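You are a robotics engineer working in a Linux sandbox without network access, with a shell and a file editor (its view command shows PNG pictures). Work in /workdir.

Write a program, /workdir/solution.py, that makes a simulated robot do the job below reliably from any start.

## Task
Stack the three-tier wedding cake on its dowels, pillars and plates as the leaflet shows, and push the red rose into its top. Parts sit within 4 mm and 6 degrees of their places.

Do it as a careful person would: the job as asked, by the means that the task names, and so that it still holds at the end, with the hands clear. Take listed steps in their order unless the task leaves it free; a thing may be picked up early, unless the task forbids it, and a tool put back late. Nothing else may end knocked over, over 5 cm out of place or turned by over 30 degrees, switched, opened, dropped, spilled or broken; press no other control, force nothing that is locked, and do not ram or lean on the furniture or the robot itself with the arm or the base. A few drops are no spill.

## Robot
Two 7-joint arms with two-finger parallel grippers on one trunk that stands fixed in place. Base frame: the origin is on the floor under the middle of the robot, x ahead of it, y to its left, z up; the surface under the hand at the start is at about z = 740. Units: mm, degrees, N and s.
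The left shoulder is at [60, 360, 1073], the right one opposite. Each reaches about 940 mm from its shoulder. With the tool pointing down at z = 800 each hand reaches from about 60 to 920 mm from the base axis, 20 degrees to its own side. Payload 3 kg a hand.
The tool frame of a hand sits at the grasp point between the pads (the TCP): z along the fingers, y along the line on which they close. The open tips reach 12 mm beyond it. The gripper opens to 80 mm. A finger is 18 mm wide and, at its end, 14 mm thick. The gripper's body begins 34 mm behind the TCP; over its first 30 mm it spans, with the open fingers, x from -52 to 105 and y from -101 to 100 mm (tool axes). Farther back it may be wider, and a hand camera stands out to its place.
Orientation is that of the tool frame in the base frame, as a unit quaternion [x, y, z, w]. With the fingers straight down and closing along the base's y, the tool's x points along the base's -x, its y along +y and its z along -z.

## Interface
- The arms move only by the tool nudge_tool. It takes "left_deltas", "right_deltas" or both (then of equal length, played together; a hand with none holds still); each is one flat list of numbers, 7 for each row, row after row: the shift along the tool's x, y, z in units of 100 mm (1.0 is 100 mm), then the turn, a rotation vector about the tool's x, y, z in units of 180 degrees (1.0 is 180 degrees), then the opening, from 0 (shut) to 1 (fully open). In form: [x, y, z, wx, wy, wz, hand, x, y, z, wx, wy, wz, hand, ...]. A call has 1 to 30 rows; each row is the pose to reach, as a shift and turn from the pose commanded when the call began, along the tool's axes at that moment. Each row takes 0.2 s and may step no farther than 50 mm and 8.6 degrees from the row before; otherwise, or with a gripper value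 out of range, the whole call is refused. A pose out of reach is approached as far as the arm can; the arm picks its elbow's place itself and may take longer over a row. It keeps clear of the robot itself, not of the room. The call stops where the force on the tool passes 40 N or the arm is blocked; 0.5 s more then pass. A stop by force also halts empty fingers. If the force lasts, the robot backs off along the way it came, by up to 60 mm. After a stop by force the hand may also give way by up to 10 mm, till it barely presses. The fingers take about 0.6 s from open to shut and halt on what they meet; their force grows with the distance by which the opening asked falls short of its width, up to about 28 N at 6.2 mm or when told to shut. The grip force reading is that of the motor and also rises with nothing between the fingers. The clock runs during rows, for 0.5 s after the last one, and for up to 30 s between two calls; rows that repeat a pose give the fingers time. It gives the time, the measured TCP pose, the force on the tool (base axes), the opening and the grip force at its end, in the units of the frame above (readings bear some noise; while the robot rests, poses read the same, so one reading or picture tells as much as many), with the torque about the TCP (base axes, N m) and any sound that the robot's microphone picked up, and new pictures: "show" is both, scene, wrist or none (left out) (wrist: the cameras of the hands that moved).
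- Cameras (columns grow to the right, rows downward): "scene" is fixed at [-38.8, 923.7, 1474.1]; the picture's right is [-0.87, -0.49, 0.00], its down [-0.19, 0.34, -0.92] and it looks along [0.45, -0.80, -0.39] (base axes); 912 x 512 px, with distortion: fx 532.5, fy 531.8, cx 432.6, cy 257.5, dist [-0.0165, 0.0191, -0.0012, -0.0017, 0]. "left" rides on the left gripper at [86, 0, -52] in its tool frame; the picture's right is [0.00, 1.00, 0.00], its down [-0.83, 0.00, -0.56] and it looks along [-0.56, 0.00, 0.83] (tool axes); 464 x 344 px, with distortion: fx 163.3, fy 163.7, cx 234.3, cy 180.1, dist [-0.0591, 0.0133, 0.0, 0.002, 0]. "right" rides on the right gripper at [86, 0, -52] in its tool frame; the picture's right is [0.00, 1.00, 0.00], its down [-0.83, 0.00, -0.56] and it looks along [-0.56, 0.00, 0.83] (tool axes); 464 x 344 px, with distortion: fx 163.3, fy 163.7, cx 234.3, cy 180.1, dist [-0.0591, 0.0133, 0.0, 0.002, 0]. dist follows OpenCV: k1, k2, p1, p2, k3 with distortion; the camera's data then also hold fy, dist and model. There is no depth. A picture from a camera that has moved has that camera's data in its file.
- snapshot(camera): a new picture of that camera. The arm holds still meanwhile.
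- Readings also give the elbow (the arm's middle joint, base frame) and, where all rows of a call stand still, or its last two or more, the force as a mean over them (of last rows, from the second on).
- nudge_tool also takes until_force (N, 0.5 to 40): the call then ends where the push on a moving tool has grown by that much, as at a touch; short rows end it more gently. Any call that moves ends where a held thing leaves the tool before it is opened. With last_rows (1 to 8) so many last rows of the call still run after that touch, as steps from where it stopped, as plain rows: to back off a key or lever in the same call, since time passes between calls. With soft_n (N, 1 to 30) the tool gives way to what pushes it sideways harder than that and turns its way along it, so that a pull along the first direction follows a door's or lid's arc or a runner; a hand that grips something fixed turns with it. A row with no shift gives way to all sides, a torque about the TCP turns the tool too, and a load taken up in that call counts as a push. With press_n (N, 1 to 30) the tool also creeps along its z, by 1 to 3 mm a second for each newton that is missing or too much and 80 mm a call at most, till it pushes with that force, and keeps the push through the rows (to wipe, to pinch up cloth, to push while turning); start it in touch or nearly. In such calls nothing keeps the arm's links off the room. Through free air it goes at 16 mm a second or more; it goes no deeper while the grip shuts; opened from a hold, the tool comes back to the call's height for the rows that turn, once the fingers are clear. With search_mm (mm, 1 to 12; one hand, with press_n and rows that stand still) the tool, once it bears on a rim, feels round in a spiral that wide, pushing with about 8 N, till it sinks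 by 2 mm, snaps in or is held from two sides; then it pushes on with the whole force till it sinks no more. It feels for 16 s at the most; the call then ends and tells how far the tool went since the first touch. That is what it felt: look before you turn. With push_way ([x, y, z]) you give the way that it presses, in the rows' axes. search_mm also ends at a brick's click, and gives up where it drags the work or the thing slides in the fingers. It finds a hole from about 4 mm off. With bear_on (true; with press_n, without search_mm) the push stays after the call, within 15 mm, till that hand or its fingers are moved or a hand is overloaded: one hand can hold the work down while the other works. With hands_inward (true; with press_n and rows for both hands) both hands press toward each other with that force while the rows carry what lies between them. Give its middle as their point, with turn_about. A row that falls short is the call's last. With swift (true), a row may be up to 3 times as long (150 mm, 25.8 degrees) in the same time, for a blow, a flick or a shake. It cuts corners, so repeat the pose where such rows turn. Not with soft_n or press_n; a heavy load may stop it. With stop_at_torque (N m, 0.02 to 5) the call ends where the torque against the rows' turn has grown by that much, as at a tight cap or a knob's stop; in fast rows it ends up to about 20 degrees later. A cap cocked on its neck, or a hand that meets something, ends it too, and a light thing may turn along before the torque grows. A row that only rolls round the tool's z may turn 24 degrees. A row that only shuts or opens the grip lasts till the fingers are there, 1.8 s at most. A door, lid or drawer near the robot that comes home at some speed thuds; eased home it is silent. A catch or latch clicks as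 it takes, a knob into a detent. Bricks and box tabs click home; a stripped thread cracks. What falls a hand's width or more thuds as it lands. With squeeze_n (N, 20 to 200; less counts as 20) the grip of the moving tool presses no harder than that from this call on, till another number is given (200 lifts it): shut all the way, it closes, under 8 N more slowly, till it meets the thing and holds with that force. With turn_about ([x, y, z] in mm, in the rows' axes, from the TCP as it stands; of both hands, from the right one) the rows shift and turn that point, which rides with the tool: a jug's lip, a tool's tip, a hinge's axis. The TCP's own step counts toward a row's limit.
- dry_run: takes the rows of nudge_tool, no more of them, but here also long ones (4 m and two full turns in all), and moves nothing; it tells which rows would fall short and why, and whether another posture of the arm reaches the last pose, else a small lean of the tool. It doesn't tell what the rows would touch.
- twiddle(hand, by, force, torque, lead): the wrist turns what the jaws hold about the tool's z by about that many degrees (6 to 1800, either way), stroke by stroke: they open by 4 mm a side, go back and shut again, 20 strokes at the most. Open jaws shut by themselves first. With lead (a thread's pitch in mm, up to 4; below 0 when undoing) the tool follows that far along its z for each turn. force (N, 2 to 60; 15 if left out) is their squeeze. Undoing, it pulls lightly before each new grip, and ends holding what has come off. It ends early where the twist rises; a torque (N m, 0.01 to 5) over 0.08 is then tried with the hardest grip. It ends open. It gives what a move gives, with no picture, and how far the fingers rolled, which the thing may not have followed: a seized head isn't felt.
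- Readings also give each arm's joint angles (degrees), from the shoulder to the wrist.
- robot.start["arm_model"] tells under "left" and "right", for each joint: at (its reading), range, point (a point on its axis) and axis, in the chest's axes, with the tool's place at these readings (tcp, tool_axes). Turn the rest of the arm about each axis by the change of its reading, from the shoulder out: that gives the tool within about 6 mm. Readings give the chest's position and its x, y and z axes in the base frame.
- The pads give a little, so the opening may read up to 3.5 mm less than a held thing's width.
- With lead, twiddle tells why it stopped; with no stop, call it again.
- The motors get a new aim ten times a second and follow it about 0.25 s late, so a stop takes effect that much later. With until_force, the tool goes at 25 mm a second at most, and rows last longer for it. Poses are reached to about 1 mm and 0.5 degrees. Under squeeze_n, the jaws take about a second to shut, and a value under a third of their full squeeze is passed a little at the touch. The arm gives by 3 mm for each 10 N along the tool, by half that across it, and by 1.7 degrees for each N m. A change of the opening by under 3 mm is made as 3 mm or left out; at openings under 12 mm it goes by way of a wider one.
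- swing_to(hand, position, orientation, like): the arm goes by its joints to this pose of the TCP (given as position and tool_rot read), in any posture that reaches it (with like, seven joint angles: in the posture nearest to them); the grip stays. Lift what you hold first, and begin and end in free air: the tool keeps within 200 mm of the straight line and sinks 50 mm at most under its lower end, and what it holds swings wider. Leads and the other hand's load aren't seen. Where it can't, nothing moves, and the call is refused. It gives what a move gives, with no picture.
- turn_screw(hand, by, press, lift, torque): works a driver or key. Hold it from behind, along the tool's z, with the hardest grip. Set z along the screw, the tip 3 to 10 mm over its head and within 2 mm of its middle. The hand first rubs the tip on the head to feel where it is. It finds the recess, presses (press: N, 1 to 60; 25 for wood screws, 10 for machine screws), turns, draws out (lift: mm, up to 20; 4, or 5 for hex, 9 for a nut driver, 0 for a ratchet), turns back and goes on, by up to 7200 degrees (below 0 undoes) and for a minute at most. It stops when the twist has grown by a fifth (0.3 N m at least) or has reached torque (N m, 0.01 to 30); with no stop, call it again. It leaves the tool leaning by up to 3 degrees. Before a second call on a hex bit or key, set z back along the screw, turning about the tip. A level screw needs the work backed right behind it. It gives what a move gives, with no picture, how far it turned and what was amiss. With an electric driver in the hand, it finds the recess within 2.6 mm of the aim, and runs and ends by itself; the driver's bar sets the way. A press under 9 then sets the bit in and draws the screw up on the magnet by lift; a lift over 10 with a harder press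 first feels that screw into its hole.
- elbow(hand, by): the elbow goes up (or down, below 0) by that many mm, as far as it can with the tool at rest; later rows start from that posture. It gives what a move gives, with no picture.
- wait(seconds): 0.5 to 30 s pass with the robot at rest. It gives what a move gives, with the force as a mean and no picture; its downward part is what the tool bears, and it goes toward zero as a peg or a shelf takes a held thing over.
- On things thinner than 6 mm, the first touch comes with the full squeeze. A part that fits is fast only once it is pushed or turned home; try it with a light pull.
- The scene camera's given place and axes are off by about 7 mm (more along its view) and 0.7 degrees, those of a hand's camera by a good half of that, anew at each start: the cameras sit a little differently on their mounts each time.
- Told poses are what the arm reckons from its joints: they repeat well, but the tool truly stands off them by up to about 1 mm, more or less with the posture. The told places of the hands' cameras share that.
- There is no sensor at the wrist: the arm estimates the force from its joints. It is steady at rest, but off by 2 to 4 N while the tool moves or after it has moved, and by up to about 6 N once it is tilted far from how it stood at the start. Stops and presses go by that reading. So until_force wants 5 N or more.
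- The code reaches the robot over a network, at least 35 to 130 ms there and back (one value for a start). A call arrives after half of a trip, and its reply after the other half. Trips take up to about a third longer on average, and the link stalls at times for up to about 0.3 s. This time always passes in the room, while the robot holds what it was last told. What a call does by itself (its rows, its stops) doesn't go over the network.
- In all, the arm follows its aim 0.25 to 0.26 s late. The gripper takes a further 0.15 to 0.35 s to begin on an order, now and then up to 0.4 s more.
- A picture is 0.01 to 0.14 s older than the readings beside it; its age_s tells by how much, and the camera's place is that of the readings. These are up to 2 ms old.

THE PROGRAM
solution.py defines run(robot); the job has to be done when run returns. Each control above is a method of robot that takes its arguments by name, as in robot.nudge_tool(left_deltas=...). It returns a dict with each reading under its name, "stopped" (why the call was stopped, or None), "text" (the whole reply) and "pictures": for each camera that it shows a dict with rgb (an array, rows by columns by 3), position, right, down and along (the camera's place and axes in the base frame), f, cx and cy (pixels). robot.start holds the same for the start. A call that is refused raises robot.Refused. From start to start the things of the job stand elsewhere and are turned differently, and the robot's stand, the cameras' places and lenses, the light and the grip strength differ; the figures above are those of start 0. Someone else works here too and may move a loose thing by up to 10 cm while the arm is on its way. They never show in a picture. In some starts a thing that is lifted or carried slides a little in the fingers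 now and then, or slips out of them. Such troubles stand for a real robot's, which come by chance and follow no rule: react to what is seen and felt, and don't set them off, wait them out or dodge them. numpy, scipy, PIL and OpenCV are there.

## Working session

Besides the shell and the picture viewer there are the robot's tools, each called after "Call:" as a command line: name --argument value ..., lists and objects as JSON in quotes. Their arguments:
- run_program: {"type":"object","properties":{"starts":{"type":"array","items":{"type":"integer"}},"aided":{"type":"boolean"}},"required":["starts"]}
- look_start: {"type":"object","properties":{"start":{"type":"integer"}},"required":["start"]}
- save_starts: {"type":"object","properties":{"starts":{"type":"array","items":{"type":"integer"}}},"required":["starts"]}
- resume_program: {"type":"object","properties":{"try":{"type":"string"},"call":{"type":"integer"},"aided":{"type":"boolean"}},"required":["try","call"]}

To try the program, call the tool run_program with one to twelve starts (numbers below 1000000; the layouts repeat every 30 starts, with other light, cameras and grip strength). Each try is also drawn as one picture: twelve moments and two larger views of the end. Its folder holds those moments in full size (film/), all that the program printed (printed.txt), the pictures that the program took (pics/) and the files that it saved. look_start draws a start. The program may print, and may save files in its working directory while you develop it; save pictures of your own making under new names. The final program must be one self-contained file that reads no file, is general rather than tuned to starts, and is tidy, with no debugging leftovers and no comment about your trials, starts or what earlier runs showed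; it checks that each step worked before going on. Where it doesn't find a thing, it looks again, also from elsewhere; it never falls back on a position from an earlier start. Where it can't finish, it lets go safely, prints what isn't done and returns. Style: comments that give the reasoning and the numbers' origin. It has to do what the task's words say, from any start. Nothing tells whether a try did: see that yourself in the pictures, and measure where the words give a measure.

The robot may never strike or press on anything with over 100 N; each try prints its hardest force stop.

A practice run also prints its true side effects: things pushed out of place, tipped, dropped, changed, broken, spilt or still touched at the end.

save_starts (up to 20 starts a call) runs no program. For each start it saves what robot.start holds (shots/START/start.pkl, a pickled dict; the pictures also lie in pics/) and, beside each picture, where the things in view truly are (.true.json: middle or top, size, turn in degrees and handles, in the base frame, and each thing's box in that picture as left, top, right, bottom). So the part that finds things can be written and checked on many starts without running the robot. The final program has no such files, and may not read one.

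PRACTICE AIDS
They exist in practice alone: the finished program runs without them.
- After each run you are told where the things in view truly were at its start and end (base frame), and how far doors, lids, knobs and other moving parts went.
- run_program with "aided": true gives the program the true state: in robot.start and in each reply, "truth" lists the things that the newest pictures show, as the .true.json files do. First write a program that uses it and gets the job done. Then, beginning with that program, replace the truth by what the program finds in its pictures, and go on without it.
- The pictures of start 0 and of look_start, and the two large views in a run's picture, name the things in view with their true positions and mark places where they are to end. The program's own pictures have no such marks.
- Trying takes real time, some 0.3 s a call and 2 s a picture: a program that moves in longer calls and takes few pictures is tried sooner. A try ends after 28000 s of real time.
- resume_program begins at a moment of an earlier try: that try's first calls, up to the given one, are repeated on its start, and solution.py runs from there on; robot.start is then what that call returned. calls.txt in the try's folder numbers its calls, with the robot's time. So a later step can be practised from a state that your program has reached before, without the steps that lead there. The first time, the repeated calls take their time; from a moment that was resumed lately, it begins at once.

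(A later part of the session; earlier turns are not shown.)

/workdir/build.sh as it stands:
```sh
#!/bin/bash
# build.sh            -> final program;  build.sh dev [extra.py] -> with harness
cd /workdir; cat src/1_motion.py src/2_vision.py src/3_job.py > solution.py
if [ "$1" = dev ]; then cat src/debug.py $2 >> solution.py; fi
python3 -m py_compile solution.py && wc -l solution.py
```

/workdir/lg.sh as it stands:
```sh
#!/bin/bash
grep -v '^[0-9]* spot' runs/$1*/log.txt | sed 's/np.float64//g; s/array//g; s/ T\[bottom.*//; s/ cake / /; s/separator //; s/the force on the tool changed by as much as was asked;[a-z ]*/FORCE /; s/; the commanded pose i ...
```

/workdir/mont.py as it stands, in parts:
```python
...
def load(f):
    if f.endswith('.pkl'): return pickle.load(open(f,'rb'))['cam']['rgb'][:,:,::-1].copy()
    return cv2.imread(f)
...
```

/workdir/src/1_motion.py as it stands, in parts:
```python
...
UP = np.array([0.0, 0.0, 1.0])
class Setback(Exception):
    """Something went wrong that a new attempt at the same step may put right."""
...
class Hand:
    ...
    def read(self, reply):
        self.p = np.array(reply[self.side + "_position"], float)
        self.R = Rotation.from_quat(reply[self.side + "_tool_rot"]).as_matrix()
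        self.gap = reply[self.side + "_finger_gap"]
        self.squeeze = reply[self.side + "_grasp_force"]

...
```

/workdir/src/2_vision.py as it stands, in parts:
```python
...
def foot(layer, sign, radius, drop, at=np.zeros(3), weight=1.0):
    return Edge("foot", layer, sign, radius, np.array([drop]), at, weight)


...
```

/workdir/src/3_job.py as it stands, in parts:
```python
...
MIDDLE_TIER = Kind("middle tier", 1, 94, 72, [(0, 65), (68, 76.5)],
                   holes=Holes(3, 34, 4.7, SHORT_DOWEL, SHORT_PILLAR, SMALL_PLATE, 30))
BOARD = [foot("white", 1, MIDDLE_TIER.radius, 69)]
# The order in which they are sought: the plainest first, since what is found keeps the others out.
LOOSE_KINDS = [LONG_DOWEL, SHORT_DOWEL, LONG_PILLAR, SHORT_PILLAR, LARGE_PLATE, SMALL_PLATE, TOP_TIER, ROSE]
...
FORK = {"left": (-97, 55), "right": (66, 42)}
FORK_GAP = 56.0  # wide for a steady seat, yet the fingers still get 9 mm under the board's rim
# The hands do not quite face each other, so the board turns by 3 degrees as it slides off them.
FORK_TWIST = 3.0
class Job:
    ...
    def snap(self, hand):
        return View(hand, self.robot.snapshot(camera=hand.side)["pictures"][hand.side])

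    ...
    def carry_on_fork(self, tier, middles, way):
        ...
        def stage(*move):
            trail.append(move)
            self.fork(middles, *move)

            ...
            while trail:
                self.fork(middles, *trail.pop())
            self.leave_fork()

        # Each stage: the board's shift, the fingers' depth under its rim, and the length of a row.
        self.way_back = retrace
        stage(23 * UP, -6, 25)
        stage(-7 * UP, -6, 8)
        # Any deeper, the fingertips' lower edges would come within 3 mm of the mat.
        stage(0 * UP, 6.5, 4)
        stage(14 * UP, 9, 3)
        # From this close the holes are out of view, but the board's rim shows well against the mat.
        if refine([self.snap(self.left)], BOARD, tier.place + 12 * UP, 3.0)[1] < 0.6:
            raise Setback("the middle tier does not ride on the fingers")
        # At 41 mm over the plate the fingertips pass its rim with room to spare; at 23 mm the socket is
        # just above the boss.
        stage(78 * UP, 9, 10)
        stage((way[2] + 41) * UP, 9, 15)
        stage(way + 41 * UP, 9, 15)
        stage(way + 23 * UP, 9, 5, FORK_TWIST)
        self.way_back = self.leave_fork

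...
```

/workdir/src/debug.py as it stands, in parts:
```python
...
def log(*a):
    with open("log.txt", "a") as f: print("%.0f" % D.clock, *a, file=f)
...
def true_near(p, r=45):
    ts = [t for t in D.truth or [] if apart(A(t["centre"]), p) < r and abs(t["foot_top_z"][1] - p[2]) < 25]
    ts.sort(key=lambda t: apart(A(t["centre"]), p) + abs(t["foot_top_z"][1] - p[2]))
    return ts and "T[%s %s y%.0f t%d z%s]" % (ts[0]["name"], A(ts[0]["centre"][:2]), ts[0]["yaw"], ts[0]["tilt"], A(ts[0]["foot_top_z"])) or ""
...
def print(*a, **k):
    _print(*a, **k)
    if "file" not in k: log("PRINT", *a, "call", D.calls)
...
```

```bash
cd /workdir && python3 - <<'E'
def sub(f,a,b,n=1):
    s=open(f).read(); assert s.count(a)==n,(a,s.count(a)); open(f,'w').write(s.replace(a,b))
j='src/3_job.py'
sub(j,'''BOARD = [foot("white", 1, MIDDLE_TIER.radius, 69)]
''','''# The silver board mirrors dark things here and there, but is still warmer than the blue mat.
BOARD = [foot(layer, 1, MIDDLE_TIER.radius, 69) for layer in ("white", "warm")]
''')
sub(j,'''FORK_GAP = 56.0  # wide for a steady seat, yet the fingers still get 9 mm under the board's rim
''','''FORK_GAP = 56.0  # wide for a steady seat, yet the fingers still get well under the board's rim
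# How far they go under it. Any deeper, the sloping fingertips would come within 2 mm of the mat.
FORK_DEPTH = 7.0
''')
sub(j,'''        # Any deeper, the fingertips' lower edges would come within 3 mm of the mat.
        stage(0 * UP, 6.5, 4)
        stage(14 * UP, 9, 3)
''','''        stage(0 * UP, FORK_DEPTH, 4)
        stage(14 * UP, FORK_DEPTH, 3)
''')
sub(j,"3.0)[1] < 0.6:\n            raise Setback(\"the middle tier does not ride on the fingers\")","3.0)[1] < 0.3:\n            raise Setback(\"the middle tier's board does not lie on the fingers\")")
sub(j,'''        stage(78 * UP, 9, 10)
        stage((way[2] + 41) * UP, 9, 15)
        stage(way + 41 * UP, 9, 15)
        stage(way + 23 * UP, 9, 5, FORK_TWIST)
''','''        stage(78 * UP, FORK_DEPTH, 10)
        stage((way[2] + 41) * UP, FORK_DEPTH, 15)
        stage(way + 41 * UP, FORK_DEPTH, 15)
        stage(way + 23 * UP, FORK_DEPTH, 5, FORK_TWIST)
''')
E
cat > x15.py <<'E'
import glob, os
FIRST, LAST = 4, 5
_sl = Job.slip_off_fork
def slip(self, seats):
    self.snap(self.left); log("  over boss", true_near(seats[self.left] + 95 * UP), "aim", seats[self.left])
    _sl(self, seats)
Job.slip_off_fork = slip
_si = Job.sits
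def sits(self, tier, views):
    r = _si(self, tier, views); log("  sits", r, tier.place, true_near(tier.place)); return r
Job.sits = sits
E
mk(){ (cat x15.py; python3 -c "
import pickle;print('STATE = pickle.loads(%r)'%open('runs/$1/state_large_plate.pkl','rb').read())") > xs.py; ./build.sh dev xs.py; python3 -c "
import pickle;print(pickle.load(open('runs/$1/state_large_plate.pkl','rb'))['calls'])"; }; declare -f mk > mk.sh; mk 067_start40
```

```text
1438 solution.py
285
```

Call:
resume_program --try "067_start40" --call 285 --aided true

```text
start 40: the program ran to its end; ended at 482 s after 47 calls; force stops 0; side effects: none; picture: runs/068_start40/film.png
truly, at the start (base frame, mm): bottom cake tier middle [795.0, 50.0, 796.0], turned -90.0 degrees; long cake dowel middle [630.0, -115.0, 814.0], turned -90.0 degrees; long cake pillar middle [697.0, -115.0, 780.0], turned -90.0 degrees; long cake dowel middle [630.0, -163.0, 814.0], turned -90.0 degrees; long cake pillar middle [697.0, -177.0, 780.0], turned -90.0 degrees; long cake dowel middle [630.0, -211.0, 814.0], turned -90.0 degrees; long cake pillar middle [697.0, -239.0, 780.0], turned -90.0 degrees; long cake dowel middle [630.0, -259.0, 814.0], turned -90.0 degrees; long cake pillar middle [697.0, -301.0, 780.0], turned -90.0 degrees; large separator plate middle [830.0, -255.0, 765.0], turned -90.0 degrees; middle cake tier middle [700.0, 320.0, 808.0], turned -90.0 degrees; short cake dowel middle [780.0, -115.0, 797.0], turned -90.0 degrees; short cake pillar middle [630.0, 110.0, 772.0], turned -90.0 degrees; short cake dowel middle [830.0, -115.0, 797.0], turned -90.0 degrees; short cake pillar middle [630.0, 50.0, 772.0], turned -90.0 degrees; short cake dowel middle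 [880.0, -115.0, 797.0], turned -90.0 degrees
truly, at the end (base frame, mm): bottom cake tier middle [795.0, 50.0, 796.0], turned -90.0 degrees; long cake pillar middle [832.0, 14.0, 872.0], turned -91.0 degrees; long cake pillar middle [758.0, 14.0, 872.0], turned -68.0 degrees; long cake pillar middle [758.0, 88.0, 872.0], turned -90.0 degrees; large separator plate middle [795.0, 51.0, 906.0], turned -91.0 degrees; middle cake tier middle [795.0, 51.0, 943.0], turned -89.0 degrees; short cake dowel middle [780.0, -115.0, 797.0], turned -90.0 degrees; short cake pillar middle [630.0, 110.0, 772.0], turned -90.0 degrees; short cake dowel middle [830.0, -115.0, 797.0], turned -90.0 degrees; short cake pillar middle [630.0, 50.0, 772.0], turned -90.0 degrees; short cake dowel middle [880.0, -115.0, 797.0], turned -90.0 degrees; short cake pillar middle [630.0, -10.0, 772.0], turned -90.0 degrees; small separator plate middle [860.0, 375.0, 765.0], turned -90.0 degrees; top cake tier middle [865.0, 240.0, 777.0], turned -90.0 degrees; large red sugar rose middle [631.0, -314.0, 783.0], turned -90.0 degrees
Done: middle tier
```

```bash
cd /workdir && ./lg.sh 068; . mk.sh; mk 065_start106
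```

```text
416   v1 enter_fork [794.6  50.3 920. ] d [0.1 0.4 0. ] fit 0.74 T[large plate [795.  51.] y-90 t0 z[891. 921.]]
419   v2 measure_tier [699.8 319.  843.8] d [-0.4 -0.4  0.5] fit 1.00 T[middle tier [700. 320.] y-90 t0 z[772. 844.]]
428   v3 measure_tier [700.  319.8 842.4] d [ 0.1  0.8 -1. ] fit 1.00 T[middle tier [700. 320.] y-90 t0 z[772. 844.]]
435   v4 carry_on_fork [699.7 322.7 855.4] d [-0.3  2.9  0. ] fit 0.54 T[middle tier [700. 322.] y-89 t0 z[785. 858.]]
446   over boss T[middle tier [796.  53.] y-86 t1 z[ 927. 1002.]] aim [794.6  50.3 906. ]
482   sits True [794.2  50.3 978. ] T[middle tier [795.  51.] y-89 t0 z[907. 979.]]
482 PRINT Done: middle tier call 332
482 end cpu 1 calls 332 pics 7
1438 solution.py
283
```

Call:
resume_program --try "065_start106" --call 283 --aided true

```text
start 106: the program ran to its end; ended at 492 s after 47 calls; force stops 0; side effects: none; picture: runs/069_start106/film.png
truly, at the start (base frame, mm): bottom cake tier middle [795.0, 50.0, 796.0], turned -90.0 degrees; long cake dowel middle [630.0, -115.0, 814.0], turned -90.0 degrees; long cake pillar middle [697.0, -115.0, 780.0], turned -90.0 degrees; long cake dowel middle [630.0, -163.0, 814.0], turned -90.0 degrees; long cake pillar middle [697.0, -177.0, 780.0], turned -90.0 degrees; long cake dowel middle [630.0, -211.0, 814.0], turned -90.0 degrees; long cake pillar middle [697.0, -239.0, 780.0], turned -90.0 degrees; long cake dowel middle [630.0, -259.0, 814.0], turned -90.0 degrees; long cake pillar middle [697.0, -301.0, 780.0], turned -90.0 degrees; large separator plate middle [830.0, -255.0, 765.0], turned -90.0 degrees; middle cake tier middle [700.0, 320.0, 808.0], turned -90.0 degrees; short cake dowel middle [780.0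, -115.0, 797.0], turned -90.0 degrees; short cake pillar middle [630.0, 110.0, 772.0], turned -90.0 degrees; short cake dowel middle [830.0, -115.0, 797.0], turned -90.0 degrees; short cake pillar middle [630.0, 50.0, 772.0], turned -90.0 degrees; short cake dowel middle [880.0, -115.0, 797.0], turned -90.0 degrees
truly, at the end (base frame, mm): bottom cake tier middle [795.0, 50.0, 796.0], turned -90.0 degrees; long cake pillar middle [832.0, 13.0, 872.0], turned -90.0 degrees; long cake pillar middle [832.0, 87.0, 872.0], turned -75.0 degrees; long cake pillar middle [758.0, 14.0, 872.0], turned -69.0 degrees; long cake pillar middle [758.0, 87.0, 872.0], turned -91.0 degrees; large separator plate middle [795.0, 51.0, 906.0], turned -90.0 degrees; middle cake tier middle [795.0, 51.0, 943.0], turned -90.0 degrees; short cake dowel middle [780.0, -115.0, 797.0], turned -90.0 degrees; short cake pillar middle [630.0, 110.0, 772.0], turned -90.0 degrees; short cake dowel middle [830.0, -115.0, 797.0], turned -90.0 degrees; short cake pillar middle [630.0, 50.0, 772.0], turned -90.0 degrees; short cake dowel middle [880.0, -115.0, 797.0], turned -90.0 degrees; short cake pillar middle [630.0, -10.0, 772.0], turned -90.0 degrees; small separator plate middle [860.0, 375.0, 765.0], turned -90.0 degrees; top cake tier middle [865.0, 240.0, 777.0], turned -90.0 degrees; large red sugar rose middle [631.0, -314.0, 783.0], turned -90.0 degrees
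Done: middle tier
```

```bash
cd /workdir && ./lg.sh 069; ./lg.sh 067_start3 | sed -n '/Done: long dowels/,$p' | tail -32 | cut -c1-170
```

```text
426   v1 enter_fork [795.2  50.3 920.9] d [0.9 0.5 0. ] fit 0.74 T[large plate [795.  50.] y-90 t0 z[891. 921.]]
429   v2 measure_tier [699.8 319.6 843.6] d [-0.7 -1.7  0.5] fit 1.00 T[middle tier [700. 320.] y-90 t0 z[772. 844.]]
438   v3 measure_tier [699.6 320.8 844. ] d [-0.1  1.2  0.8] fit 1.00 T[middle tier [700. 320.] y-90 t0 z[772. 844.]]
445   v4 carry_on_fork [700.1 322.1 855.2] d [0.5 1.4 0. ] fit 0.72 T[middle tier [701. 320.] y-90 t1 z[782. 858.]]
456   over boss T[middle tier [796.  51.] y-87 t1 z[ 927. 1003.]] aim [795.2  50.3 906.9]
492   sits True [795.   51.  978.9] T[middle tier [795.  51.] y-90 t0 z[907. 979.]]
492 PRINT Done: middle tier call 330
492 end cpu 1 calls 330 pics 7
358   v51 measure_tier [795.3  49.1 841.9] d [ 0.3 -0.3 -1. ] fit 0.74
358 plan long pillar [ 696. -300.  811.] right lean 30 yaws 30 30 call 245
358   taking it high by 12
367   v53 inspect [ 695.6 -301.5  811. ] d [-0.4 -1.5  0. ] fit 0.69 T[long pillar [ 697. -301.] y-90 t0 z[750. 810.]]
369   v54 pick [ 695.4 -301.6  811. ] d [-0.3 -0.1  0. ] fit 0.50 T[long pillar [ 697. -301.] y-90 t0 z[750. 810.]]
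374   picked gap 24.6 F 41.7 q [  4  31   6 118  67   9 -87]
379   carried [833.  12. 968.] gap 24.6 F 41.5 q [ 34  53 -14  64  20  35 -15]
379     held long pillar off [  0.   1. -13.] tilt 1
379   v55 grip -1.0 fit 0.58
379   v55 measure_tier [794.7  49.6 842.3] d [-0.6  0.5 -0.5] fit 0.81
401   grip was -1.0
401   v56 shows [792.5  49.  842.8] d [-2.1 -0.6  0. ] fit 0.99
401   v56 measure_tier [794.2  49.9 842. ] d [-0.5  0.3 -0.8] fit 0.85
401 plan long pillar [ 696. -240.  811.] right lean 30 yaws 8 30 call 276
401   taking it high by 20
406   v58 inspect [ 695.4 -239.2  811. ] d [-0.6  0.8  0. ] fit 0.49 T[long pillar [ 697. -239.] y-90 t0 z[750. 810.]]
408   v59 pick [ 694.5 -238.8  811. ] d [-0.9  0.3  0. ] fit 0.50 T[long pillar [ 697. -239.] y-90 t0 z[750. 810.]]
413   picked gap 24.1 F 41.6 q [ 22  32  -5 122  40  -4 -30]
418   carried [757.4  86.8 967.8] gap 24.1 F 42.4 q [ 49  47 -21  77  23  30 -10]
418     held long pillar off [  0.6   0.2 -19.8] tilt 0
418   v60 grip -8.0 fit 0.49
418   v60 measure_tier [794.2  49.6 841.9] d [ 0.  -0.3 -1. ] fit 0.94
436   grip was -8.0
436   v61 shows [792.4  49.  842.8] d [-1.8 -0.6  0. ] fit 0.99
436   v61 measure_tier [794.1  49.8 841.9] d [-0.   0.2 -1. ] fit 0.95
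468 PRINT Setback: no long pillar is to be seen standing on the table call 323
499 PRINT Setback: no long pillar is to be seen standing on the table call 343
529 PRINT Setback: no long pillar is to be seen standing on the table call 363
560 PRINT Setback: no long pillar is to be seen standing on the table call 383
591 PRINT Setback: no long pillar is to be seen standing on the table call 403
591 PRINT Gave up: five attempts failed. Not done: long pillars, large plate, middle tier, short dowels, short pillars, small plate, top tier, rose. call 403
595 end cpu 26 calls 404 pics 101
```

```bash
cd /workdir && ./lg.sh 067_start3 | sed -n '/Done: long dowels/,$p' | head -14 | cut -c1-170; ./build.sh && cp solution.py final_070.py && rm -rf src_070 && cp -r src src_070 && python3 -m pyflakes solution.py; awk 'length>120' solution.py
```

```text
234 PRINT Done: long dowels call 162
234 plan long pillar [ 696. -177.  811.] left lean 30 yaws -38 -22 call 162
234   taking it high by 25
245   v31 inspect [ 696.9 -176.3  811. ] d [0.9 0.7 0. ] fit 0.64 T[long pillar [ 697. -177.] y-90 t0 z[750. 810.]]
247   v32 pick [ 695.1 -175.5  811. ] d [-1.8  0.8  0. ] fit 0.41 T[long pillar [ 697. -177.] y-90 t0 z[750. 810.]]
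252   picked gap 23.8 F 41.8 q [38 56  3 75 -9 19  9]
253   stop ['go', 'travel'] row 2 (left hand): the held thing left the tool  [1.2, -0.5, 0.4] [0.6, -2.0, 1.6]
253 PRINT Setback: row 2 (left hand): the held thing left the tool measured one call 175
307 plan long pillar [ 696. -114.  811.] left lean 35 yaws -15 -15 call 210
307   taking it high by 0
318   v48 inspect [ 695.9 -115.7  811. ] d [-0.1 -1.7  0. ] fit 0.70 T[long pillar [ 697. -115.] y-90 t0 z[750. 810.]]
320   v49 pick [ 693.7 -114.5  811. ] d [-2.1  1.2  0. ] fit 0.45 T[long pillar [ 697. -115.] y-90 t0 z[750. 810.]]
326   picked gap 24.9 F 41.8 q [ 43  53  -9  86 -34  11  56]
330   carried [830.7  86.8 968. ] gap 24.9 F 42.3 q [ 13  42   7  85 -18  19  18]
1284 solution.py
python3.13: No module named pyflakes
```

Call:
run_program --starts '[112,113,114,115,116,117,118,119,120,121,122,123]'

```text
start 112: the program ran to its end; ended at 968 s after 656 calls; force stops 0; side effects: none; picture: runs/070_start112/film.png
truly, at the start (base frame, mm): bottom cake tier middle [795.0, 50.0, 796.0], turned -90.0 degrees; long cake dowel middle [630.0, -115.0, 814.0], turned -90.0 degrees; long cake pillar middle [697.0, -115.0, 780.0], turned -90.0 degrees; long cake dowel middle [630.0, -163.0, 814.0], turned -90.0 degrees; long cake pillar middle [697.0, -177.0, 780.0], turned -90.0 degrees; long cake dowel middle [630.0, -211.0, 814.0], turned -90.0 degrees; long cake pillar middle [697.0, -239.0, 780.0], turned -90.0 degrees; long cake dowel middle [630.0, -259.0, 814.0], turned -90.0 degrees; long cake pillar middle [697.0, -301.0, 780.0], turned -90.0 degrees; large separator plate middle [830.0, -255.0, 765.0], turned -90.0 degrees; middle cake tier middle [700.0, 320.0, 808.0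], turned -90.0 degrees; short cake dowel middle [780.0, -115.0, 797.0], turned -90.0 degrees; short cake pillar middle [630.0, 110.0, 772.0], turned -90.0 degrees; short cake dowel middle [830.0, -115.0, 797.0], turned -90.0 degrees; short cake pillar middle [630.0, 50.0, 772.0], turned -90.0 degrees; short cake dowel middle [880.0, -115.0, 797.0], turned -90.0 degrees
truly, at the end (base frame, mm): bottom cake tier middle [795.0, 50.0, 796.0], turned -90.0 degrees; long cake pillar middle [832.0, 13.0, 872.0], turned -91.0 degrees; long cake pillar middle [832.0, 87.0, 872.0], turned -76.0 degrees; long cake pillar middle [758.0, 14.0, 872.0], turned -67.0 degrees; long cake pillar middle [758.0, 87.0, 872.0], turned -90.0 degrees; large separator plate middle [795.0, 51.0, 906.0], turned -90.0 degrees; middle cake tier middle [794.0, 50.0, 943.0], turned -90.0 degrees; short cake pillar middle [828.0, 49.0, 1001.0], turned -90.0 degrees; short cake pillar middle [777.0, 20.0, 1001.0], turned -82.0 degrees; short cake pillar middle [777.0, 79.0, 1001.0], turned -81.0 degrees; small separator plate middle [795.0, 50.0, 1028.0], turned -90.0 degrees; top cake tier middle [795.0, 49.0, 1056.0], turned -90.0 degrees; large red sugar rose middle [795.0, 49.0, 1087.0], turned -68.0 degrees
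Done: survey of the table
Done: long dowels
Done: long pillars
Done: large plate
Done: middle tier
Done: short dowels
Done: short pillars
Done: small plate
Done: top tier
Done: rose

start 113: the program ran to its end; ended at 985 s after 658 calls; force stops 0; side effects: none; picture: runs/070_start113/film.png
truly, at the start (base frame, mm): bottom cake tier middle [795.0, 50.0, 796.0], turned -90.0 degrees; long cake dowel middle [630.0, -115.0, 814.0], turned -90.0 degrees; long cake pillar middle [697.0, -115.0, 780.0], turned -90.0 degrees; long cake dowel middle [630.0, -163.0, 814.0], turned -90.0 degrees; long cake pillar middle [697.0, -177.0, 780.0], turned -90.0 degrees; long cake dowel middle [630.0, -211.0, 814.0], turned -90.0 degrees; long cake pillar middle [697.0, -239.0, 780.0], turned -90.0 degrees; long cake dowel middle [630.0, -259.0, 814.0], turned -90.0 degrees; long cake pillar middle [697.0, -301.0, 780.0], turned -90.0 degrees; large separator plate middle [830.0, -255.0, 765.0], turned -90.0 degrees; middle cake tier middle [700.0, 320.0, 808.0], turned -90.0 degrees; short cake dowel middle [780.0, -115.0, 797.0], turned -90.0 degrees; short cake pillar middle [630.0, 110.0, 772.0], turned -90.0 degrees; short cake dowel middle [830.0, -115.0, 797.0], turned -90.0 degrees; short cake pillar middle [630.0, 50.0, 772.0], turned -90.0 degrees; short cake dowel middle [880.0, -115.0, 797.0], turned -90.0 degrees
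truly, at the end (base frame, mm): bottom cake tier middle [795.0, 50.0, 796.0], turned -90.0 degrees; long cake pillar middle [832.0, 14.0, 872.0], turned -90.0 degrees; long cake pillar middle [833.0, 87.0, 872.0], turned -76.0 degrees; long cake pillar middle [759.0, 14.0, 872.0], turned -68.0 degrees; long cake pillar middle [759.0, 87.0, 872.0], turned -91.0 degrees; large separator plate middle [796.0, 51.0, 906.0], turned -90.0 degrees; middle cake tier middle [795.0, 50.0, 943.0], turned -91.0 degrees; short cake pillar middle [829.0, 49.0, 1001.0], turned -90.0 degrees; short cake pillar middle [777.0, 20.0, 1001.0], turned -81.0 degrees; short cake pillar middle [779.0, 79.0, 1001.0], turned -81.0 degrees; small separator plate middle [795.0, 50.0, 1028.0], turned -91.0 degrees; top cake tier middle [795.0, 50.0, 1056.0], turned -91.0 degrees; large red sugar rose middle [795.0, 50.0, 1087.0], turned -68.0 degrees
Done: survey of the table
Done: long dowels
Done: long pillars
Done: large plate
Done: middle tier
Done: short dowels
Done: short pillars
Done: small plate
Done: top tier
Done: rose

start 114: the program ran to its end; ended at 958 s after 656 calls; force stops 0; side effects: none; picture: runs/070_start114/film.png
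truly, at the start (base frame, mm): bottom cake tier middle [795.0, 50.0, 796.0], turned -90.0 degrees; long cake dowel middle [630.0, -115.0, 814.0], turned -90.0 degrees; long cake pillar middle [697.0, -115.0, 780.0], turned -90.0 degrees; long cake dowel middle [630.0, -163.0, 814.0], turned -90.0 degrees; long cake pillar middle [697.0, -177.0, 780.0], turned -90.0 degrees; long cake dowel middle [630.0, -211.0, 814.0], turned -90.0 degrees; long cake pillar middle [697.0, -239.0, 780.0], turned -90.0 degrees; long cake dowel middle [630.0, -259.0, 814.0], turned -90.0 degrees; long cake pillar middle [697.0, -301.0, 780.0], turned -90.0 degrees; large separator plate middle [830.0, -255.0, 765.0], turned -90.0 degrees; middle cake tier middle [700.0, 320.0, 808.0], turned -90.0 degrees; short cake dowel middle [780.0, -115.0, 797.0], turned -90.0 degrees; short cake pillar middle [630.0, 110.0, 772.0], turned -90.0 degrees; short cake dowel middle [830.0, -115.0, 797.0], turned -90.0 degrees; short cake pillar middle [630.0, 50.0, 772.0], turned -90.0 degrees; short cake dowel middle [880.0, -115.0, 797.0], turned -90.0 degrees
truly, at the end (base frame, mm): bottom cake tier middle [795.0, 50.0, 796.0], turned -90.0 degrees; long cake pillar middle [832.0, 13.0, 872.0], turned -90.0 degrees; long cake pillar middle [832.0, 87.0, 872.0], turned -75.0 degrees; long cake pillar middle [758.0, 13.0, 872.0], turned -68.0 degrees; long cake pillar middle [758.0, 87.0, 872.0], turned -83.0 degrees; large separator plate middle [795.0, 51.0, 906.0], turned -90.0 degrees; middle cake tier middle [795.0, 50.0, 943.0], turned -89.0 degrees; short cake pillar middle [829.0, 51.0, 1001.0], turned -90.0 degrees; short cake pillar middle [778.0, 20.0, 1001.0], turned -82.0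 degrees; short cake pillar middle [777.0, 79.0, 1001.0], turned -82.0 degrees; small separator plate middle [795.0, 50.0, 1028.0], turned -88.0 degrees; top cake tier middle [796.0, 50.0, 1056.0], turned -90.0 degrees; large red sugar rose middle [795.0, 50.0, 1087.0], turned -68.0 degrees
Done: survey of the table
Done: long dowels
Done: long pillars
Done: large plate
Done: middle tier
Done: short dowels
Done: short pillars
Done: small plate
Done: top tier
Done: rose

start 115: the program ran to its end; ended at 998 s after 667 calls; force stops 0; side effects: none; picture: runs/070_start115/film.png
truly, at the start (base frame, mm): bottom cake tier middle [795.0, 50.0, 796.0], turned -90.0 degrees; long cake dowel middle [630.0, -115.0, 814.0], turned -90.0 degrees; long cake pillar middle [697.0, -115.0, 780.0], turned -90.0 degrees; long cake dowel middle [630.0, -163.0, 814.0], turned -90.0 degrees; long cake pillar middle [697.0, -177.0, 780.0], turned -90.0 degrees; long cake dowel middle [630.0, -211.0, 814.0], turned -90.0 degrees; long cake pillar middle [697.0, -239.0, 780.0], turned -90.0 degrees; long cake dowel middle [630.0, -259.0, 814.0], turned -90.0 degrees; long cake pillar middle [697.0, -301.0, 780.0], turned -90.0 degrees; large separator plate middle [830.0, -255.0, 765.0], turned -90.0 degrees; middle cake tier middle [700.0, 320.0, 808.0], turned -90.0 degrees; short cake dowel middle [780.0, -115.0, 797.0], turned -90.0 degrees; short cake pillar middle [630.0, 110.0, 772.0], turned -90.0 degrees; short cake dowel middle [830.0, -115.0, 797.0], turned -90.0 degrees; short cake pillar middle [630.0, 50.0, 772.0], turned -90.0 degrees; short cake dowel middle [880.0, -115.0, 797.0], turned -90.0 degrees
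truly, at the end (base frame, mm): bottom cake tier middle [795.0, 50.0, 796.0], turned -90.0 degrees; long cake pillar middle [832.0, 13.0, 872.0], turned -90.0 degrees; long cake pillar middle [832.0, 87.0, 872.0], turned -75.0 degrees; long cake pillar middle [759.0, 14.0, 872.0], turned -68.0 degrees; long cake pillar middle [759.0, 87.0, 872.0], turned -87.0 degrees; large separator plate middle [795.0, 50.0, 906.0], turned -91.0 degrees; middle cake tier middle [795.0, 50.0, 943.0], turned -91.0 degrees; short cake pillar middle [829.0, 50.0, 1001.0], turned -90.0 degrees; short cake pillar middle [777.0, 21.0, 1001.0], turned -82.0 degrees; short cake pillar middle [778.0, 80.0, 1001.0], turned -83.0 degrees; small separator plate middle [795.0, 50.0, 1028.0], turned -91.0 degrees; top cake tier middle [796.0, 49.0, 1056.0], turned -91.0 degrees; large red sugar rose middle [796.0, 50.0, 1087.0], turned -68.0 degrees
Done: survey of the table
Done: long dowels
Done: long pillars
Done: large plate
Done: middle tier
Done: short dowels
Done: short pillars
Done: small plate
Done: top tier
Done: rose

start 116: the program ran to its end; ended at 932 s after 651 calls; force stops 0; side effects: none; picture: runs/070_start116/film.png
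truly, at the start (base frame, mm): bottom cake tier middle [795.0, 50.0, 796.0], turned -90.0 degrees; long cake dowel middle [630.0, -115.0, 814.0], turned -90.0 degrees; long cake pillar middle [697.0, -115.0, 780.0], turned -90.0 degrees; long cake dowel middle [630.0, -163.0, 814.0], turned -90.0 degrees; long cake pillar middle [697.0, -177.0, 780.0], turned -90.0 degrees; long cake dowel middle [630.0, -211.0, 814.0], turned -90.0 degrees; long cake pillar middle [697.0, -239.0, 780.0], turned -90.0 degrees; long cake dowel middle [630.0, -259.0, 814.0], turned -90.0 degrees; long cake pillar middle [697.0, -301.0, 780.0], turned -90.0 degrees; large separator plate middle [830.0, -255.0, 765.0], turned -90.0 degrees; middle cake tier middle [700.0, 320.0, 808.0], turned -90.0 degrees; short cake dowel middle [780.0, -115.0, 797.0], turned -90.0 degrees; short cake pillar middle [630.0, 110.0, 772.0], turned -90.0 degrees; short cake dowel middle [830.0, -115.0, 797.0], turned -90.0 degrees; short cake pillar middle [630.0, 50.0, 772.0], turned -90.0 degrees; short cake dowel middle [880.0, -115.0, 797.0], turned -90.0 degrees
truly, at the end (base frame, mm): bottom cake tier middle [795.0, 50.0, 796.0], turned -90.0 degrees; long cake pillar middle [832.0, 14.0, 872.0], turned -90.0 degrees; long cake pillar middle [832.0, 88.0, 872.0], turned -75.0 degrees; long cake pillar middle [758.0, 14.0, 872.0], turned -67.0 degrees; long cake pillar middle [758.0, 88.0, 872.0], turned -90.0 degrees; large separator plate middle [795.0, 51.0, 906.0], turned -90.0 degrees; middle cake tier middle [795.0, 50.0, 943.0], turned -90.0 degrees; short cake pillar middle [829.0, 50.0, 1001.0], turned -90.0 degrees; short cake pillar middle [778.0, 20.0, 1001.0], turned -83.0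 degrees; short cake pillar middle [778.0, 79.0, 1001.0], turned -82.0 degrees; small separator plate middle [796.0, 50.0, 1028.0], turned -90.0 degrees; top cake tier middle [796.0, 50.0, 1056.0], turned -90.0 degrees; large red sugar rose middle [796.0, 50.0, 1087.0], turned -68.0 degrees
Done: survey of the table
Done: long dowels
Done: long pillars
Done: large plate
Done: middle tier
Done: short dowels
Done: short pillars
Done: small plate
Done: top tier
Done: rose

start 117: the program ran to its end; ended at 936 s after 654 calls; force stops 0; side effects: none; picture: runs/070_start117/film.png
truly, at the start (base frame, mm): bottom cake tier middle [795.0, 50.0, 796.0], turned -90.0 degrees; long cake dowel middle [630.0, -115.0, 814.0], turned -90.0 degrees; long cake pillar middle [697.0, -115.0, 780.0], turned -90.0 degrees; long cake dowel middle [630.0, -163.0, 814.0], turned -90.0 degrees; long cake pillar middle [697.0, -177.0, 780.0], turned -90.0 degrees; long cake dowel middle [630.0, -211.0, 814.0], turned -90.0 degrees; long cake pillar middle [697.0, -239.0, 780.0], turned -90.0 degrees; long cake dowel middle [630.0, -259.0, 814.0], turned -90.0 degrees; long cake pillar middle [697.0, -301.0, 780.0], turned -90.0 degrees; large separator plate middle [830.0, -255.0, 765.0], turned -90.0 degrees; middle cake tier middle [700.0, 320.0, 808.0], turned -90.0 degrees; short cake dowel middle [780.0, -115.0, 797.0], turned -90.0 degrees; short cake pillar middle [630.0, 110.0, 772.0], turned -90.0 degrees; short cake dowel middle [830.0, -115.0, 797.0], turned -90.0 degrees; short cake pillar middle [630.0, 50.0, 772.0], turned -90.0 degrees; short cake dowel middle [880.0, -115.0, 797.0], turned -90.0 degrees
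truly, at the end (base frame, mm): bottom cake tier middle [795.0, 50.0, 796.0], turned -90.0 degrees; long cake pillar middle [831.0, 12.0, 872.0], turned -90.0 degrees; long cake pillar middle [832.0, 86.0, 872.0], turned -75.0 degrees; long cake pillar middle [757.0, 13.0, 872.0], turned -68.0 degrees; long cake pillar middle [758.0, 86.0, 872.0], turned -90.0 degrees; large separator plate middle [794.0, 49.0, 906.0], turned -91.0 degrees; middle cake tier middle [794.0, 49.0, 943.0], turned -91.0 degrees; short cake pillar middle [828.0, 49.0, 1001.0], turned -90.0 degrees; short cake pillar middle [777.0, 20.0, 1001.0], turned -82.0 degrees; short cake pillar middle [777.0, 79.0, 1001.0], turned -78.0 degrees; small separator plate middle [794.0, 49.0, 1028.0], turned -91.0 degrees; top cake tier middle [795.0, 49.0, 1056.0], turned -90.0 degrees; large red sugar rose middle [794.0, 49.0, 1087.0], turned -68.0 degrees
Done: survey of the table
Done: long dowels
Done: long pillars
Done: large plate
Done: middle tier
Done: short dowels
Done: short pillars
Done: small plate
Done: top tier
Done: rose

start 118: the program ran to its end; ended at 937 s after 649 calls; force stops 0; side effects: none; picture: runs/070_start118/film.png
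truly, at the start (base frame, mm): bottom cake tier middle [795.0, 50.0, 796.0], turned -90.0 degrees; long cake dowel middle [630.0, -115.0, 814.0], turned -90.0 degrees; long cake pillar middle [697.0, -115.0, 780.0], turned -90.0 degrees; long cake dowel middle [630.0, -163.0, 814.0], turned -90.0 degrees; long cake pillar middle [697.0, -177.0, 780.0], turned -90.0 degrees; long cake dowel middle [630.0, -211.0, 814.0], turned -90.0 degrees; long cake pillar middle [697.0, -239.0, 780.0], turned -90.0 degrees; long cake dowel middle [630.0, -259.0, 814.0], turned -90.0 degrees; long cake pillar middle [697.0, -301.0, 780.0], turned -90.0 degrees; large separator plate middle [830.0, -255.0, 765.0], turned -90.0 degrees; middle cake tier middle [700.0, 320.0, 808.0], turned -90.0 degrees; short cake dowel middle [780.0, -115.0, 797.0], turned -90.0 degrees; short cake pillar middle [630.0, 110.0, 772.0], turned -90.0 degrees; short cake dowel middle [830.0, -115.0, 797.0], turned -90.0 degrees; short cake pillar middle [630.0, 50.0, 772.0], turned -90.0 degrees; short cake dowel middle [880.0, -115.0, 797.0], turned -90.0 degrees
truly, at the end (base frame, mm): bottom cake tier middle [795.0, 50.0, 796.0], turned -90.0 degrees; long cake pillar middle [832.0, 14.0, 872.0], turned -91.0 degrees; long cake pillar middle [832.0, 87.0, 872.0], turned -78.0 degrees; long cake pillar middle [758.0, 14.0, 872.0], turned -67.0 degrees; long cake pillar middle [759.0, 87.0, 872.0], turned -84.0 degrees; large separator plate middle [796.0, 51.0, 906.0], turned -90.0 degrees; middle cake tier middle [796.0, 51.0, 943.0], turned -90.0 degrees; short cake pillar middle [830.0, 50.0, 1001.0], turned -90.0 degrees; short cake pillar middle [778.0, 21.0, 1001.0], turned -83.0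 degrees; short cake pillar middle [778.0, 80.0, 1001.0], turned -83.0 degrees; small separator plate middle [796.0, 50.0, 1028.0], turned -91.0 degrees; top cake tier middle [795.0, 50.0, 1056.0], turned -90.0 degrees; large red sugar rose middle [796.0, 50.0, 1087.0], turned -68.0 degrees
Done: survey of the table
Done: long dowels
Done: long pillars
Done: large plate
Done: middle tier
Done: short dowels
Done: short pillars
Done: small plate
Done: top tier
Done: rose

start 119: the program ran to its end; ended at 990 s after 675 calls; force stops 0; side effects: none; picture: runs/070_start119/film.png
truly, at the start (base frame, mm): bottom cake tier middle [795.0, 50.0, 796.0], turned -90.0 degrees; long cake dowel middle [630.0, -115.0, 814.0], turned -90.0 degrees; long cake pillar middle [697.0, -115.0, 780.0], turned -90.0 degrees; long cake dowel middle [630.0, -163.0, 814.0], turned -90.0 degrees; long cake pillar middle [697.0, -177.0, 780.0], turned -90.0 degrees; long cake dowel middle [630.0, -211.0, 814.0], turned -90.0 degrees; long cake pillar middle [697.0, -239.0, 780.0], turned -90.0 degrees; long cake dowel middle [630.0, -259.0, 814.0], turned -90.0 degrees; long cake pillar middle [697.0, -301.0, 780.0], turned -90.0 degrees; large separator plate middle [830.0, -255.0, 765.0], turned -90.0 degrees; middle cake tier middle [700.0, 320.0, 808.0], turned -90.0 degrees; short cake dowel middle [780.0, -115.0, 797.0], turned -90.0 degrees; short cake pillar middle [630.0, 110.0, 772.0], turned -90.0 degrees; short cake dowel middle [830.0, -115.0, 797.0], turned -90.0 degrees; short cake pillar middle [630.0, 50.0, 772.0], turned -90.0 degrees; short cake dowel middle [880.0, -115.0, 797.0], turned -90.0 degrees
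truly, at the end (base frame, mm): bottom cake tier middle [795.0, 50.0, 796.0], turned -90.0 degrees; long cake pillar middle [832.0, 14.0, 872.0], turned -91.0 degrees; long cake pillar middle [832.0, 87.0, 872.0], turned -77.0 degrees; long cake pillar middle [759.0, 14.0, 872.0], turned -68.0 degrees; long cake pillar middle [759.0, 87.0, 872.0], turned -84.0 degrees; large separator plate middle [796.0, 51.0, 906.0], turned -90.0 degrees; middle cake tier middle [796.0, 50.0, 943.0], turned -90.0 degrees; short cake pillar middle [829.0, 49.0, 1001.0], turned -90.0 degrees; short cake pillar middle [778.0, 21.0, 1001.0], turned -82.0 degrees; short cake pillar middle [779.0, 80.0, 1001.0], turned -81.0 degrees; small separator plate middle [796.0, 50.0, 1028.0], turned -91.0 degrees; top cake tier middle [796.0, 50.0, 1056.0], turned -90.0 degrees; large red sugar rose middle [796.0, 50.0, 1087.0], turned -68.0 degrees
Done: survey of the table
Done: long dowels
Done: long pillars
Setback: the large plate is no longer where it was
Done: large plate
Done: middle tier
Done: short dowels
Done: short pillars
Done: small plate
Done: top tier
Done: rose

start 120: the program ran to its end; ended at 909 s after 649 calls; force stops 0; side effects: none; picture: runs/070_start120/film.png
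truly, at the start (base frame, mm): bottom cake tier middle [795.0, 50.0, 796.0], turned -90.0 degrees; long cake dowel middle [630.0, -115.0, 814.0], turned -90.0 degrees; long cake pillar middle [697.0, -115.0, 780.0], turned -90.0 degrees; long cake dowel middle [630.0, -163.0, 814.0], turned -90.0 degrees; long cake pillar middle [697.0, -177.0, 780.0], turned -90.0 degrees; long cake dowel middle [630.0, -211.0, 814.0], turned -90.0 degrees; long cake pillar middle [697.0, -239.0, 780.0], turned -90.0 degrees; long cake dowel middle [630.0, -259.0, 814.0], turned -90.0 degrees; long cake pillar middle [697.0, -301.0, 780.0], turned -90.0 degrees; large separator plate middle [830.0, -255.0, 765.0], turned -90.0 degrees; middle cake tier middle [700.0, 320.0, 808.0], turned -90.0 degrees; short cake dowel middle [780.0, -115.0, 797.0], turned -90.0 degrees; short cake pillar middle [630.0, 110.0, 772.0], turned -90.0 degrees; short cake dowel middle [830.0, -115.0, 797.0], turned -90.0 degrees; short cake pillar middle [630.0, 50.0, 772.0], turned -90.0 degrees; short cake dowel middle [880.0, -115.0, 797.0], turned -90.0 degrees
truly, at the end (base frame, mm): bottom cake tier middle [795.0, 50.0, 796.0], turned -90.0 degrees; long cake pillar middle [832.0, 14.0, 872.0], turned -91.0 degrees; long cake pillar middle [832.0, 87.0, 872.0], turned -75.0 degrees; long cake pillar middle [758.0, 14.0, 872.0], turned -66.0 degrees; long cake pillar middle [759.0, 87.0, 872.0], turned -89.0 degrees; large separator plate middle [795.0, 51.0, 906.0], turned -90.0 degrees; middle cake tier middle [795.0, 50.0, 943.0], turned -90.0 degrees; short cake pillar middle [828.0, 50.0, 1001.0], turned -90.0 degrees; short cake pillar middle [778.0, 20.0, 1001.0], turned -81.0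 degrees; short cake pillar middle [777.0, 79.0, 1001.0], turned -82.0 degrees; small separator plate middle [795.0, 50.0, 1028.0], turned -89.0 degrees; top cake tier middle [795.0, 49.0, 1056.0], turned -89.0 degrees; large red sugar rose middle [795.0, 49.0, 1087.0], turned -69.0 degrees
Done: survey of the table
Done: long dowels
Done: long pillars
Done: large plate
Done: middle tier
Done: short dowels
Done: short pillars
Done: small plate
Done: top tier
Done: rose

start 121: the program ran to its end; ended at 335 s after 231 calls; force stops 0; side effects: none; picture: runs/070_start121/film.png
truly, at the start (base frame, mm): bottom cake tier middle [795.0, 50.0, 796.0], turned -90.0 degrees; long cake dowel middle [630.0, -115.0, 814.0], turned -90.0 degrees; long cake pillar middle [697.0, -115.0, 780.0], turned -90.0 degrees; long cake dowel middle [630.0, -163.0, 814.0], turned -90.0 degrees; long cake pillar middle [697.0, -177.0, 780.0], turned -90.0 degrees; long cake dowel middle [630.0, -211.0, 814.0], turned -90.0 degrees; long cake pillar middle [697.0, -239.0, 780.0], turned -90.0 degrees; long cake dowel middle [630.0, -259.0, 814.0], turned -90.0 degrees; long cake pillar middle [697.0, -301.0, 780.0], turned -90.0 degrees; large separator plate middle [830.0, -255.0, 765.0], turned -90.0 degrees; middle cake tier middle [700.0, 320.0, 808.0], turned -90.0 degrees; short cake dowel middle [780.0, -115.0, 797.0], turned -90.0 degrees; short cake pillar middle [630.0, 110.0, 772.0], turned -90.0 degrees; short cake dowel middle [830.0, -115.0, 797.0], turned -90.0 degrees; short cake pillar middle [630.0, 50.0, 772.0], turned -90.0 degrees; short cake dowel middle [880.0, -115.0, 797.0], turned -90.0 degrees
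truly, at the end (base frame, mm): bottom cake tier middle [795.0, 50.0, 796.0], turned -90.0 degrees; long cake pillar middle [697.0, -115.0, 780.0], turned -90.0 degrees; long cake dowel middle [832.0, 13.0, 827.0], turned -75.0 degrees; long cake pillar middle [832.0, 87.0, 872.0], turned -60.0 degrees; long cake dowel middle [758.0, 87.0, 827.0], turned -69.0 degrees; long cake pillar middle [697.0, -239.0, 780.0], turned -90.0 degrees; long cake dowel middle [758.0, 12.0, 827.0], turned -76.0 degrees; long cake pillar middle [697.0, -301.0, 780.0], turned -90.0 degrees; large separator plate middle [830.0, -255.0, 765.0], turned -90.0 degrees; middle cake tier middle [700.0, 320.0, 808.0], turned -90.0 degrees; short cake dowel middle [780.0, -115.0, 797.0], turned -90.0 degrees; short cake pillar middle [630.0, 110.0, 772.0], turned -90.0 degrees; short cake dowel middle [830.0, -115.0, 797.0], turned -90.0 degrees; short cake pillar middle [630.0, 50.0, 772.0], turned -90.0 degrees; short cake dowel middle [880.0, -115.0, 797.0], turned -90.0 degrees; short cake pillar middle [630.0, -10.0, 772.0], turned -90.0 degrees
Done: survey of the table
Done: long dowels
Gave up: the long pillar is neither at its place nor on the table. Not done: long pillars, large plate, middle tier, short dowels, short pillars, small plate, top tier, rose.

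start 122: the program ran to its end; ended at 923 s after 652 calls; force stops 0; side effects: none; picture: runs/070_start122/film.png
truly, at the start (base frame, mm): bottom cake tier middle [795.0, 50.0, 796.0], turned -90.0 degrees; long cake dowel middle [630.0, -115.0, 814.0], turned -90.0 degrees; long cake pillar middle [697.0, -115.0, 780.0], turned -90.0 degrees; long cake dowel middle [630.0, -163.0, 814.0], turned -90.0 degrees; long cake pillar middle [697.0, -177.0, 780.0], turned -90.0 degrees; long cake dowel middle [630.0, -211.0, 814.0], turned -90.0 degrees; long cake pillar middle [697.0, -239.0, 780.0], turned -90.0 degrees; long cake dowel middle [630.0, -259.0, 814.0], turned -90.0 degrees; long cake pillar middle [697.0, -301.0, 780.0], turned -90.0 degrees; large separator plate middle [830.0, -255.0, 765.0], turned -90.0 degrees; middle cake tier middle [700.0, 320.0, 808.0], turned -90.0 degrees; short cake dowel middle [780.0, -115.0, 797.0], turned -90.0 degrees; short cake pillar middle [630.0, 110.0, 772.0], turned -90.0 degrees; short cake dowel middle [830.0, -115.0, 797.0], turned -90.0 degrees; short cake pillar middle [630.0, 50.0, 772.0], turned -90.0 degrees; short cake dowel middle [880.0, -115.0, 797.0], turned -90.0 degrees
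truly, at the end (base frame, mm): bottom cake tier middle [795.0, 50.0, 796.0], turned -90.0 degrees; long cake pillar middle [831.0, 13.0, 872.0], turned -90.0 degrees; long cake pillar middle [832.0, 87.0, 872.0], turned -75.0 degrees; long cake pillar middle [758.0, 14.0, 872.0], turned -66.0 degrees; long cake pillar middle [758.0, 87.0, 872.0], turned -83.0 degrees; large separator plate middle [795.0, 50.0, 906.0], turned -91.0 degrees; middle cake tier middle [795.0, 51.0, 943.0], turned -91.0 degrees; short cake pillar middle [829.0, 49.0, 1001.0], turned -90.0 degrees; short cake pillar middle [777.0, 21.0, 1001.0], turned -82.0 degrees; short cake pillar middle [778.0, 80.0, 1001.0], turned -81.0 degrees; small separator plate middle [794.0, 50.0, 1028.0], turned -91.0 degrees; top cake tier middle [794.0, 50.0, 1056.0], turned -90.0 degrees; large red sugar rose middle [794.0, 50.0, 1087.0], turned -68.0 degrees
Done: survey of the table
Done: long dowels
Done: long pillars
Done: large plate
Done: middle tier
Done: short dowels
Done: short pillars
Done: small plate
Done: top tier
Done: rose

start 123: the program ran to its end; ended at 938 s after 671 calls; force stops 0; side effects: none; picture: runs/070_start123/film.png
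truly, at the start (base frame, mm): bottom cake tier middle [795.0, 50.0, 796.0], turned -90.0 degrees; long cake dowel middle [630.0, -115.0, 814.0], turned -90.0 degrees; long cake pillar middle [697.0, -115.0, 780.0], turned -90.0 degrees; long cake dowel middle [630.0, -163.0, 814.0], turned -90.0 degrees; long cake pillar middle [697.0, -177.0, 780.0], turned -90.0 degrees; long cake dowel middle [630.0, -211.0, 814.0], turned -90.0 degrees; long cake pillar middle [697.0, -239.0, 780.0], turned -90.0 degrees; long cake dowel middle [630.0, -259.0, 814.0], turned -90.0 degrees; long cake pillar middle [697.0, -301.0, 780.0], turned -90.0 degrees; large separator plate middle [830.0, -255.0, 765.0], turned -90.0 degrees; middle cake tier middle [700.0, 320.0, 808.0], turned -90.0 degrees; short cake dowel middle [780.0, -115.0, 797.0], turned -90.0 degrees; short cake pillar middle [630.0, 110.0, 772.0], turned -90.0 degrees; short cake dowel middle [830.0, -115.0, 797.0], turned -90.0 degrees; short cake pillar middle [630.0, 50.0, 772.0], turned -90.0 degrees; short cake dowel middle [880.0, -115.0, 797.0], turned -90.0 degrees
truly, at the end (base frame, mm): bottom cake tier middle [795.0, 50.0, 796.0], turned -90.0 degrees; long cake pillar middle [832.0, 13.0, 872.0], turned -89.0 degrees; long cake pillar middle [832.0, 86.0, 872.0], turned -67.0 degrees; long cake pillar middle [758.0, 13.0, 872.0], turned -68.0 degrees; long cake pillar middle [758.0, 86.0, 872.0], turned -91.0 degrees; large separator plate middle [796.0, 50.0, 906.0], turned -90.0 degrees; middle cake tier middle [795.0, 50.0, 943.0], turned -89.0 degrees; short cake pillar middle [829.0, 50.0, 1001.0], turned -90.0 degrees; short cake pillar middle [779.0, 20.0, 1001.0], turned -82.0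 degrees; short cake pillar middle [777.0, 79.0, 1001.0], turned -83.0 degrees; small separator plate middle [795.0, 49.0, 1028.0], turned -88.0 degrees; top cake tier middle [795.0, 49.0, 1056.0], turned -90.0 degrees; large red sugar rose middle [795.0, 50.0, 1087.0], turned -69.0 degrees
Done: survey of the table
Done: long dowels
Done: long pillars
Setback: the large plate is no longer where it was
Done: large plate
Done: middle tier
Done: short dowels
Done: short pillars
Done: small plate
Done: top tier
Done: rose
```

```bash
cd /workdir; ls runs/070_start121/pics | grep png | tr '\n' ' '; grep -n snapshot runs/070_start121/calls.txt | tail -22 | tr '\n' ';'; cat runs/070_start121/pics/$(ls runs/070_start121/pics | grep json | tail -1)
```

```text
000_left.png 000_right.png 000_scene.png 006_left.png 008_left.png 011_left.png 013_left.png 018_right.png 021_right.png 023_right.png 026_right.png 030_left.png 034_left.png 041_left.png 066_left.png 069_left.png 072_left.png 080_left.png 105_left.png 107_left.png 111_left.png 118_left.png 137_right.png 152_left.png 156_right.png 159_right.png 166_right.png 189_right.png 193_left.png 195_left.png 198_left.png 205_left.png 229_left.png 234_left.png 236_left.png 238_left.png 240_left.png 243_left.png 245_left.png 249_left.png 251_left.png 253_left.png 256_left.png 260_right.png 262_right.png 264_right.png 266_right.png 132:132 193.8 s snapshot;138:138 203.2 s snapshot;159:159 231.8 s snapshot;162:162 240.4 s snapshot;164:164 242.5 s snapshot;167:167 244.5 s snapshot;173:173 254.3 s snapshot;195:195 282.6 s snapshot;200:200 289.9 s snapshot;202:202 291.6 s snapshot;204:204 293.6 s snapshot;206:206 296.1 s snapshot;208:208 298.1 s snapshot;210:210 300.2 s snapshot;214:214 306.8 s snapshot;216:216 308.7 s snapshot;218:218 311.2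 s snapshot;220:220 315.1 s snapshot;224:224 322.8 s snapshot;226:226 324.7 s snapshot;228:228 327.1 s snapshot;230:230 331.0 s snapshot;{"position": [722.5, -129.3, 1002.4], "right": [0.8209, 0.3834, 0.4233], "down": [0.135, -0.8503, 0.5086], "along": [0.555, -0.3604, -0.7497], "f": 163.3, "cx": 234.3, "cy": 180.1, "fy": 163.7, "dist": [-0.0591, 0.0133, 0.0, 0.002, 0], "model": "radial", "age_s": 0.04}
```

```bash
cd /workdir && python3 - <<'E'
import cv2,numpy as np
ims=[cv2.resize(cv2.imread('runs/070_start121/pics/%s_left.png'%n),None,fx=1.3,fy=1.3,interpolation=cv2.INTER_CUBIC)[::-1,::-1] for n in ('198','205','229','234','236','238')]
cv2.imwrite('mh.png',np.vstack([np.hstack(ims[:3]),np.hstack(ims[3:])]))
E
sed -n 167,204p runs/070_start121/calls.txt | tr '\n' ';'
```

```text
167 244.5 s snapshot;168 246.7 s nudge_tool;169 248.2 s nudge_tool;170 249.6 s nudge_tool;171 253.3 s nudge_tool;172 254.2 s nudge_tool;173 254.3 s snapshot;174 255.3 s nudge_tool;175 256.2 s nudge_tool;176 257.6 s nudge_tool;177 258.9 s nudge_tool;178 260.3 s nudge_tool;179 261.6 s nudge_tool;180 263.0 s nudge_tool;181 264.4 s nudge_tool;182 265.7 s nudge_tool;183 267.1 s nudge_tool;184 268.4 s nudge_tool;185 269.8 s nudge_tool;186 271.1 s nudge_tool;187 272.5 s nudge_tool;188 273.8 s nudge_tool;189 275.2 s nudge_tool;190 276.5 s nudge_tool;191 277.7 s nudge_tool;192 279.6 s nudge_tool;193 281.0 s nudge_tool;194 282.5 s nudge_tool;195 282.6 s snapshot;196 284.4 s nudge_tool;197 286.9 s nudge_tool;198 288.3 s nudge_tool;199 289.8 s nudge_tool;200 289.9 s snapshot;201 291.5 s nudge_tool;202 291.6 s snapshot;203 293.6 s nudge_tool;204 293.6 s snapshot;
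```

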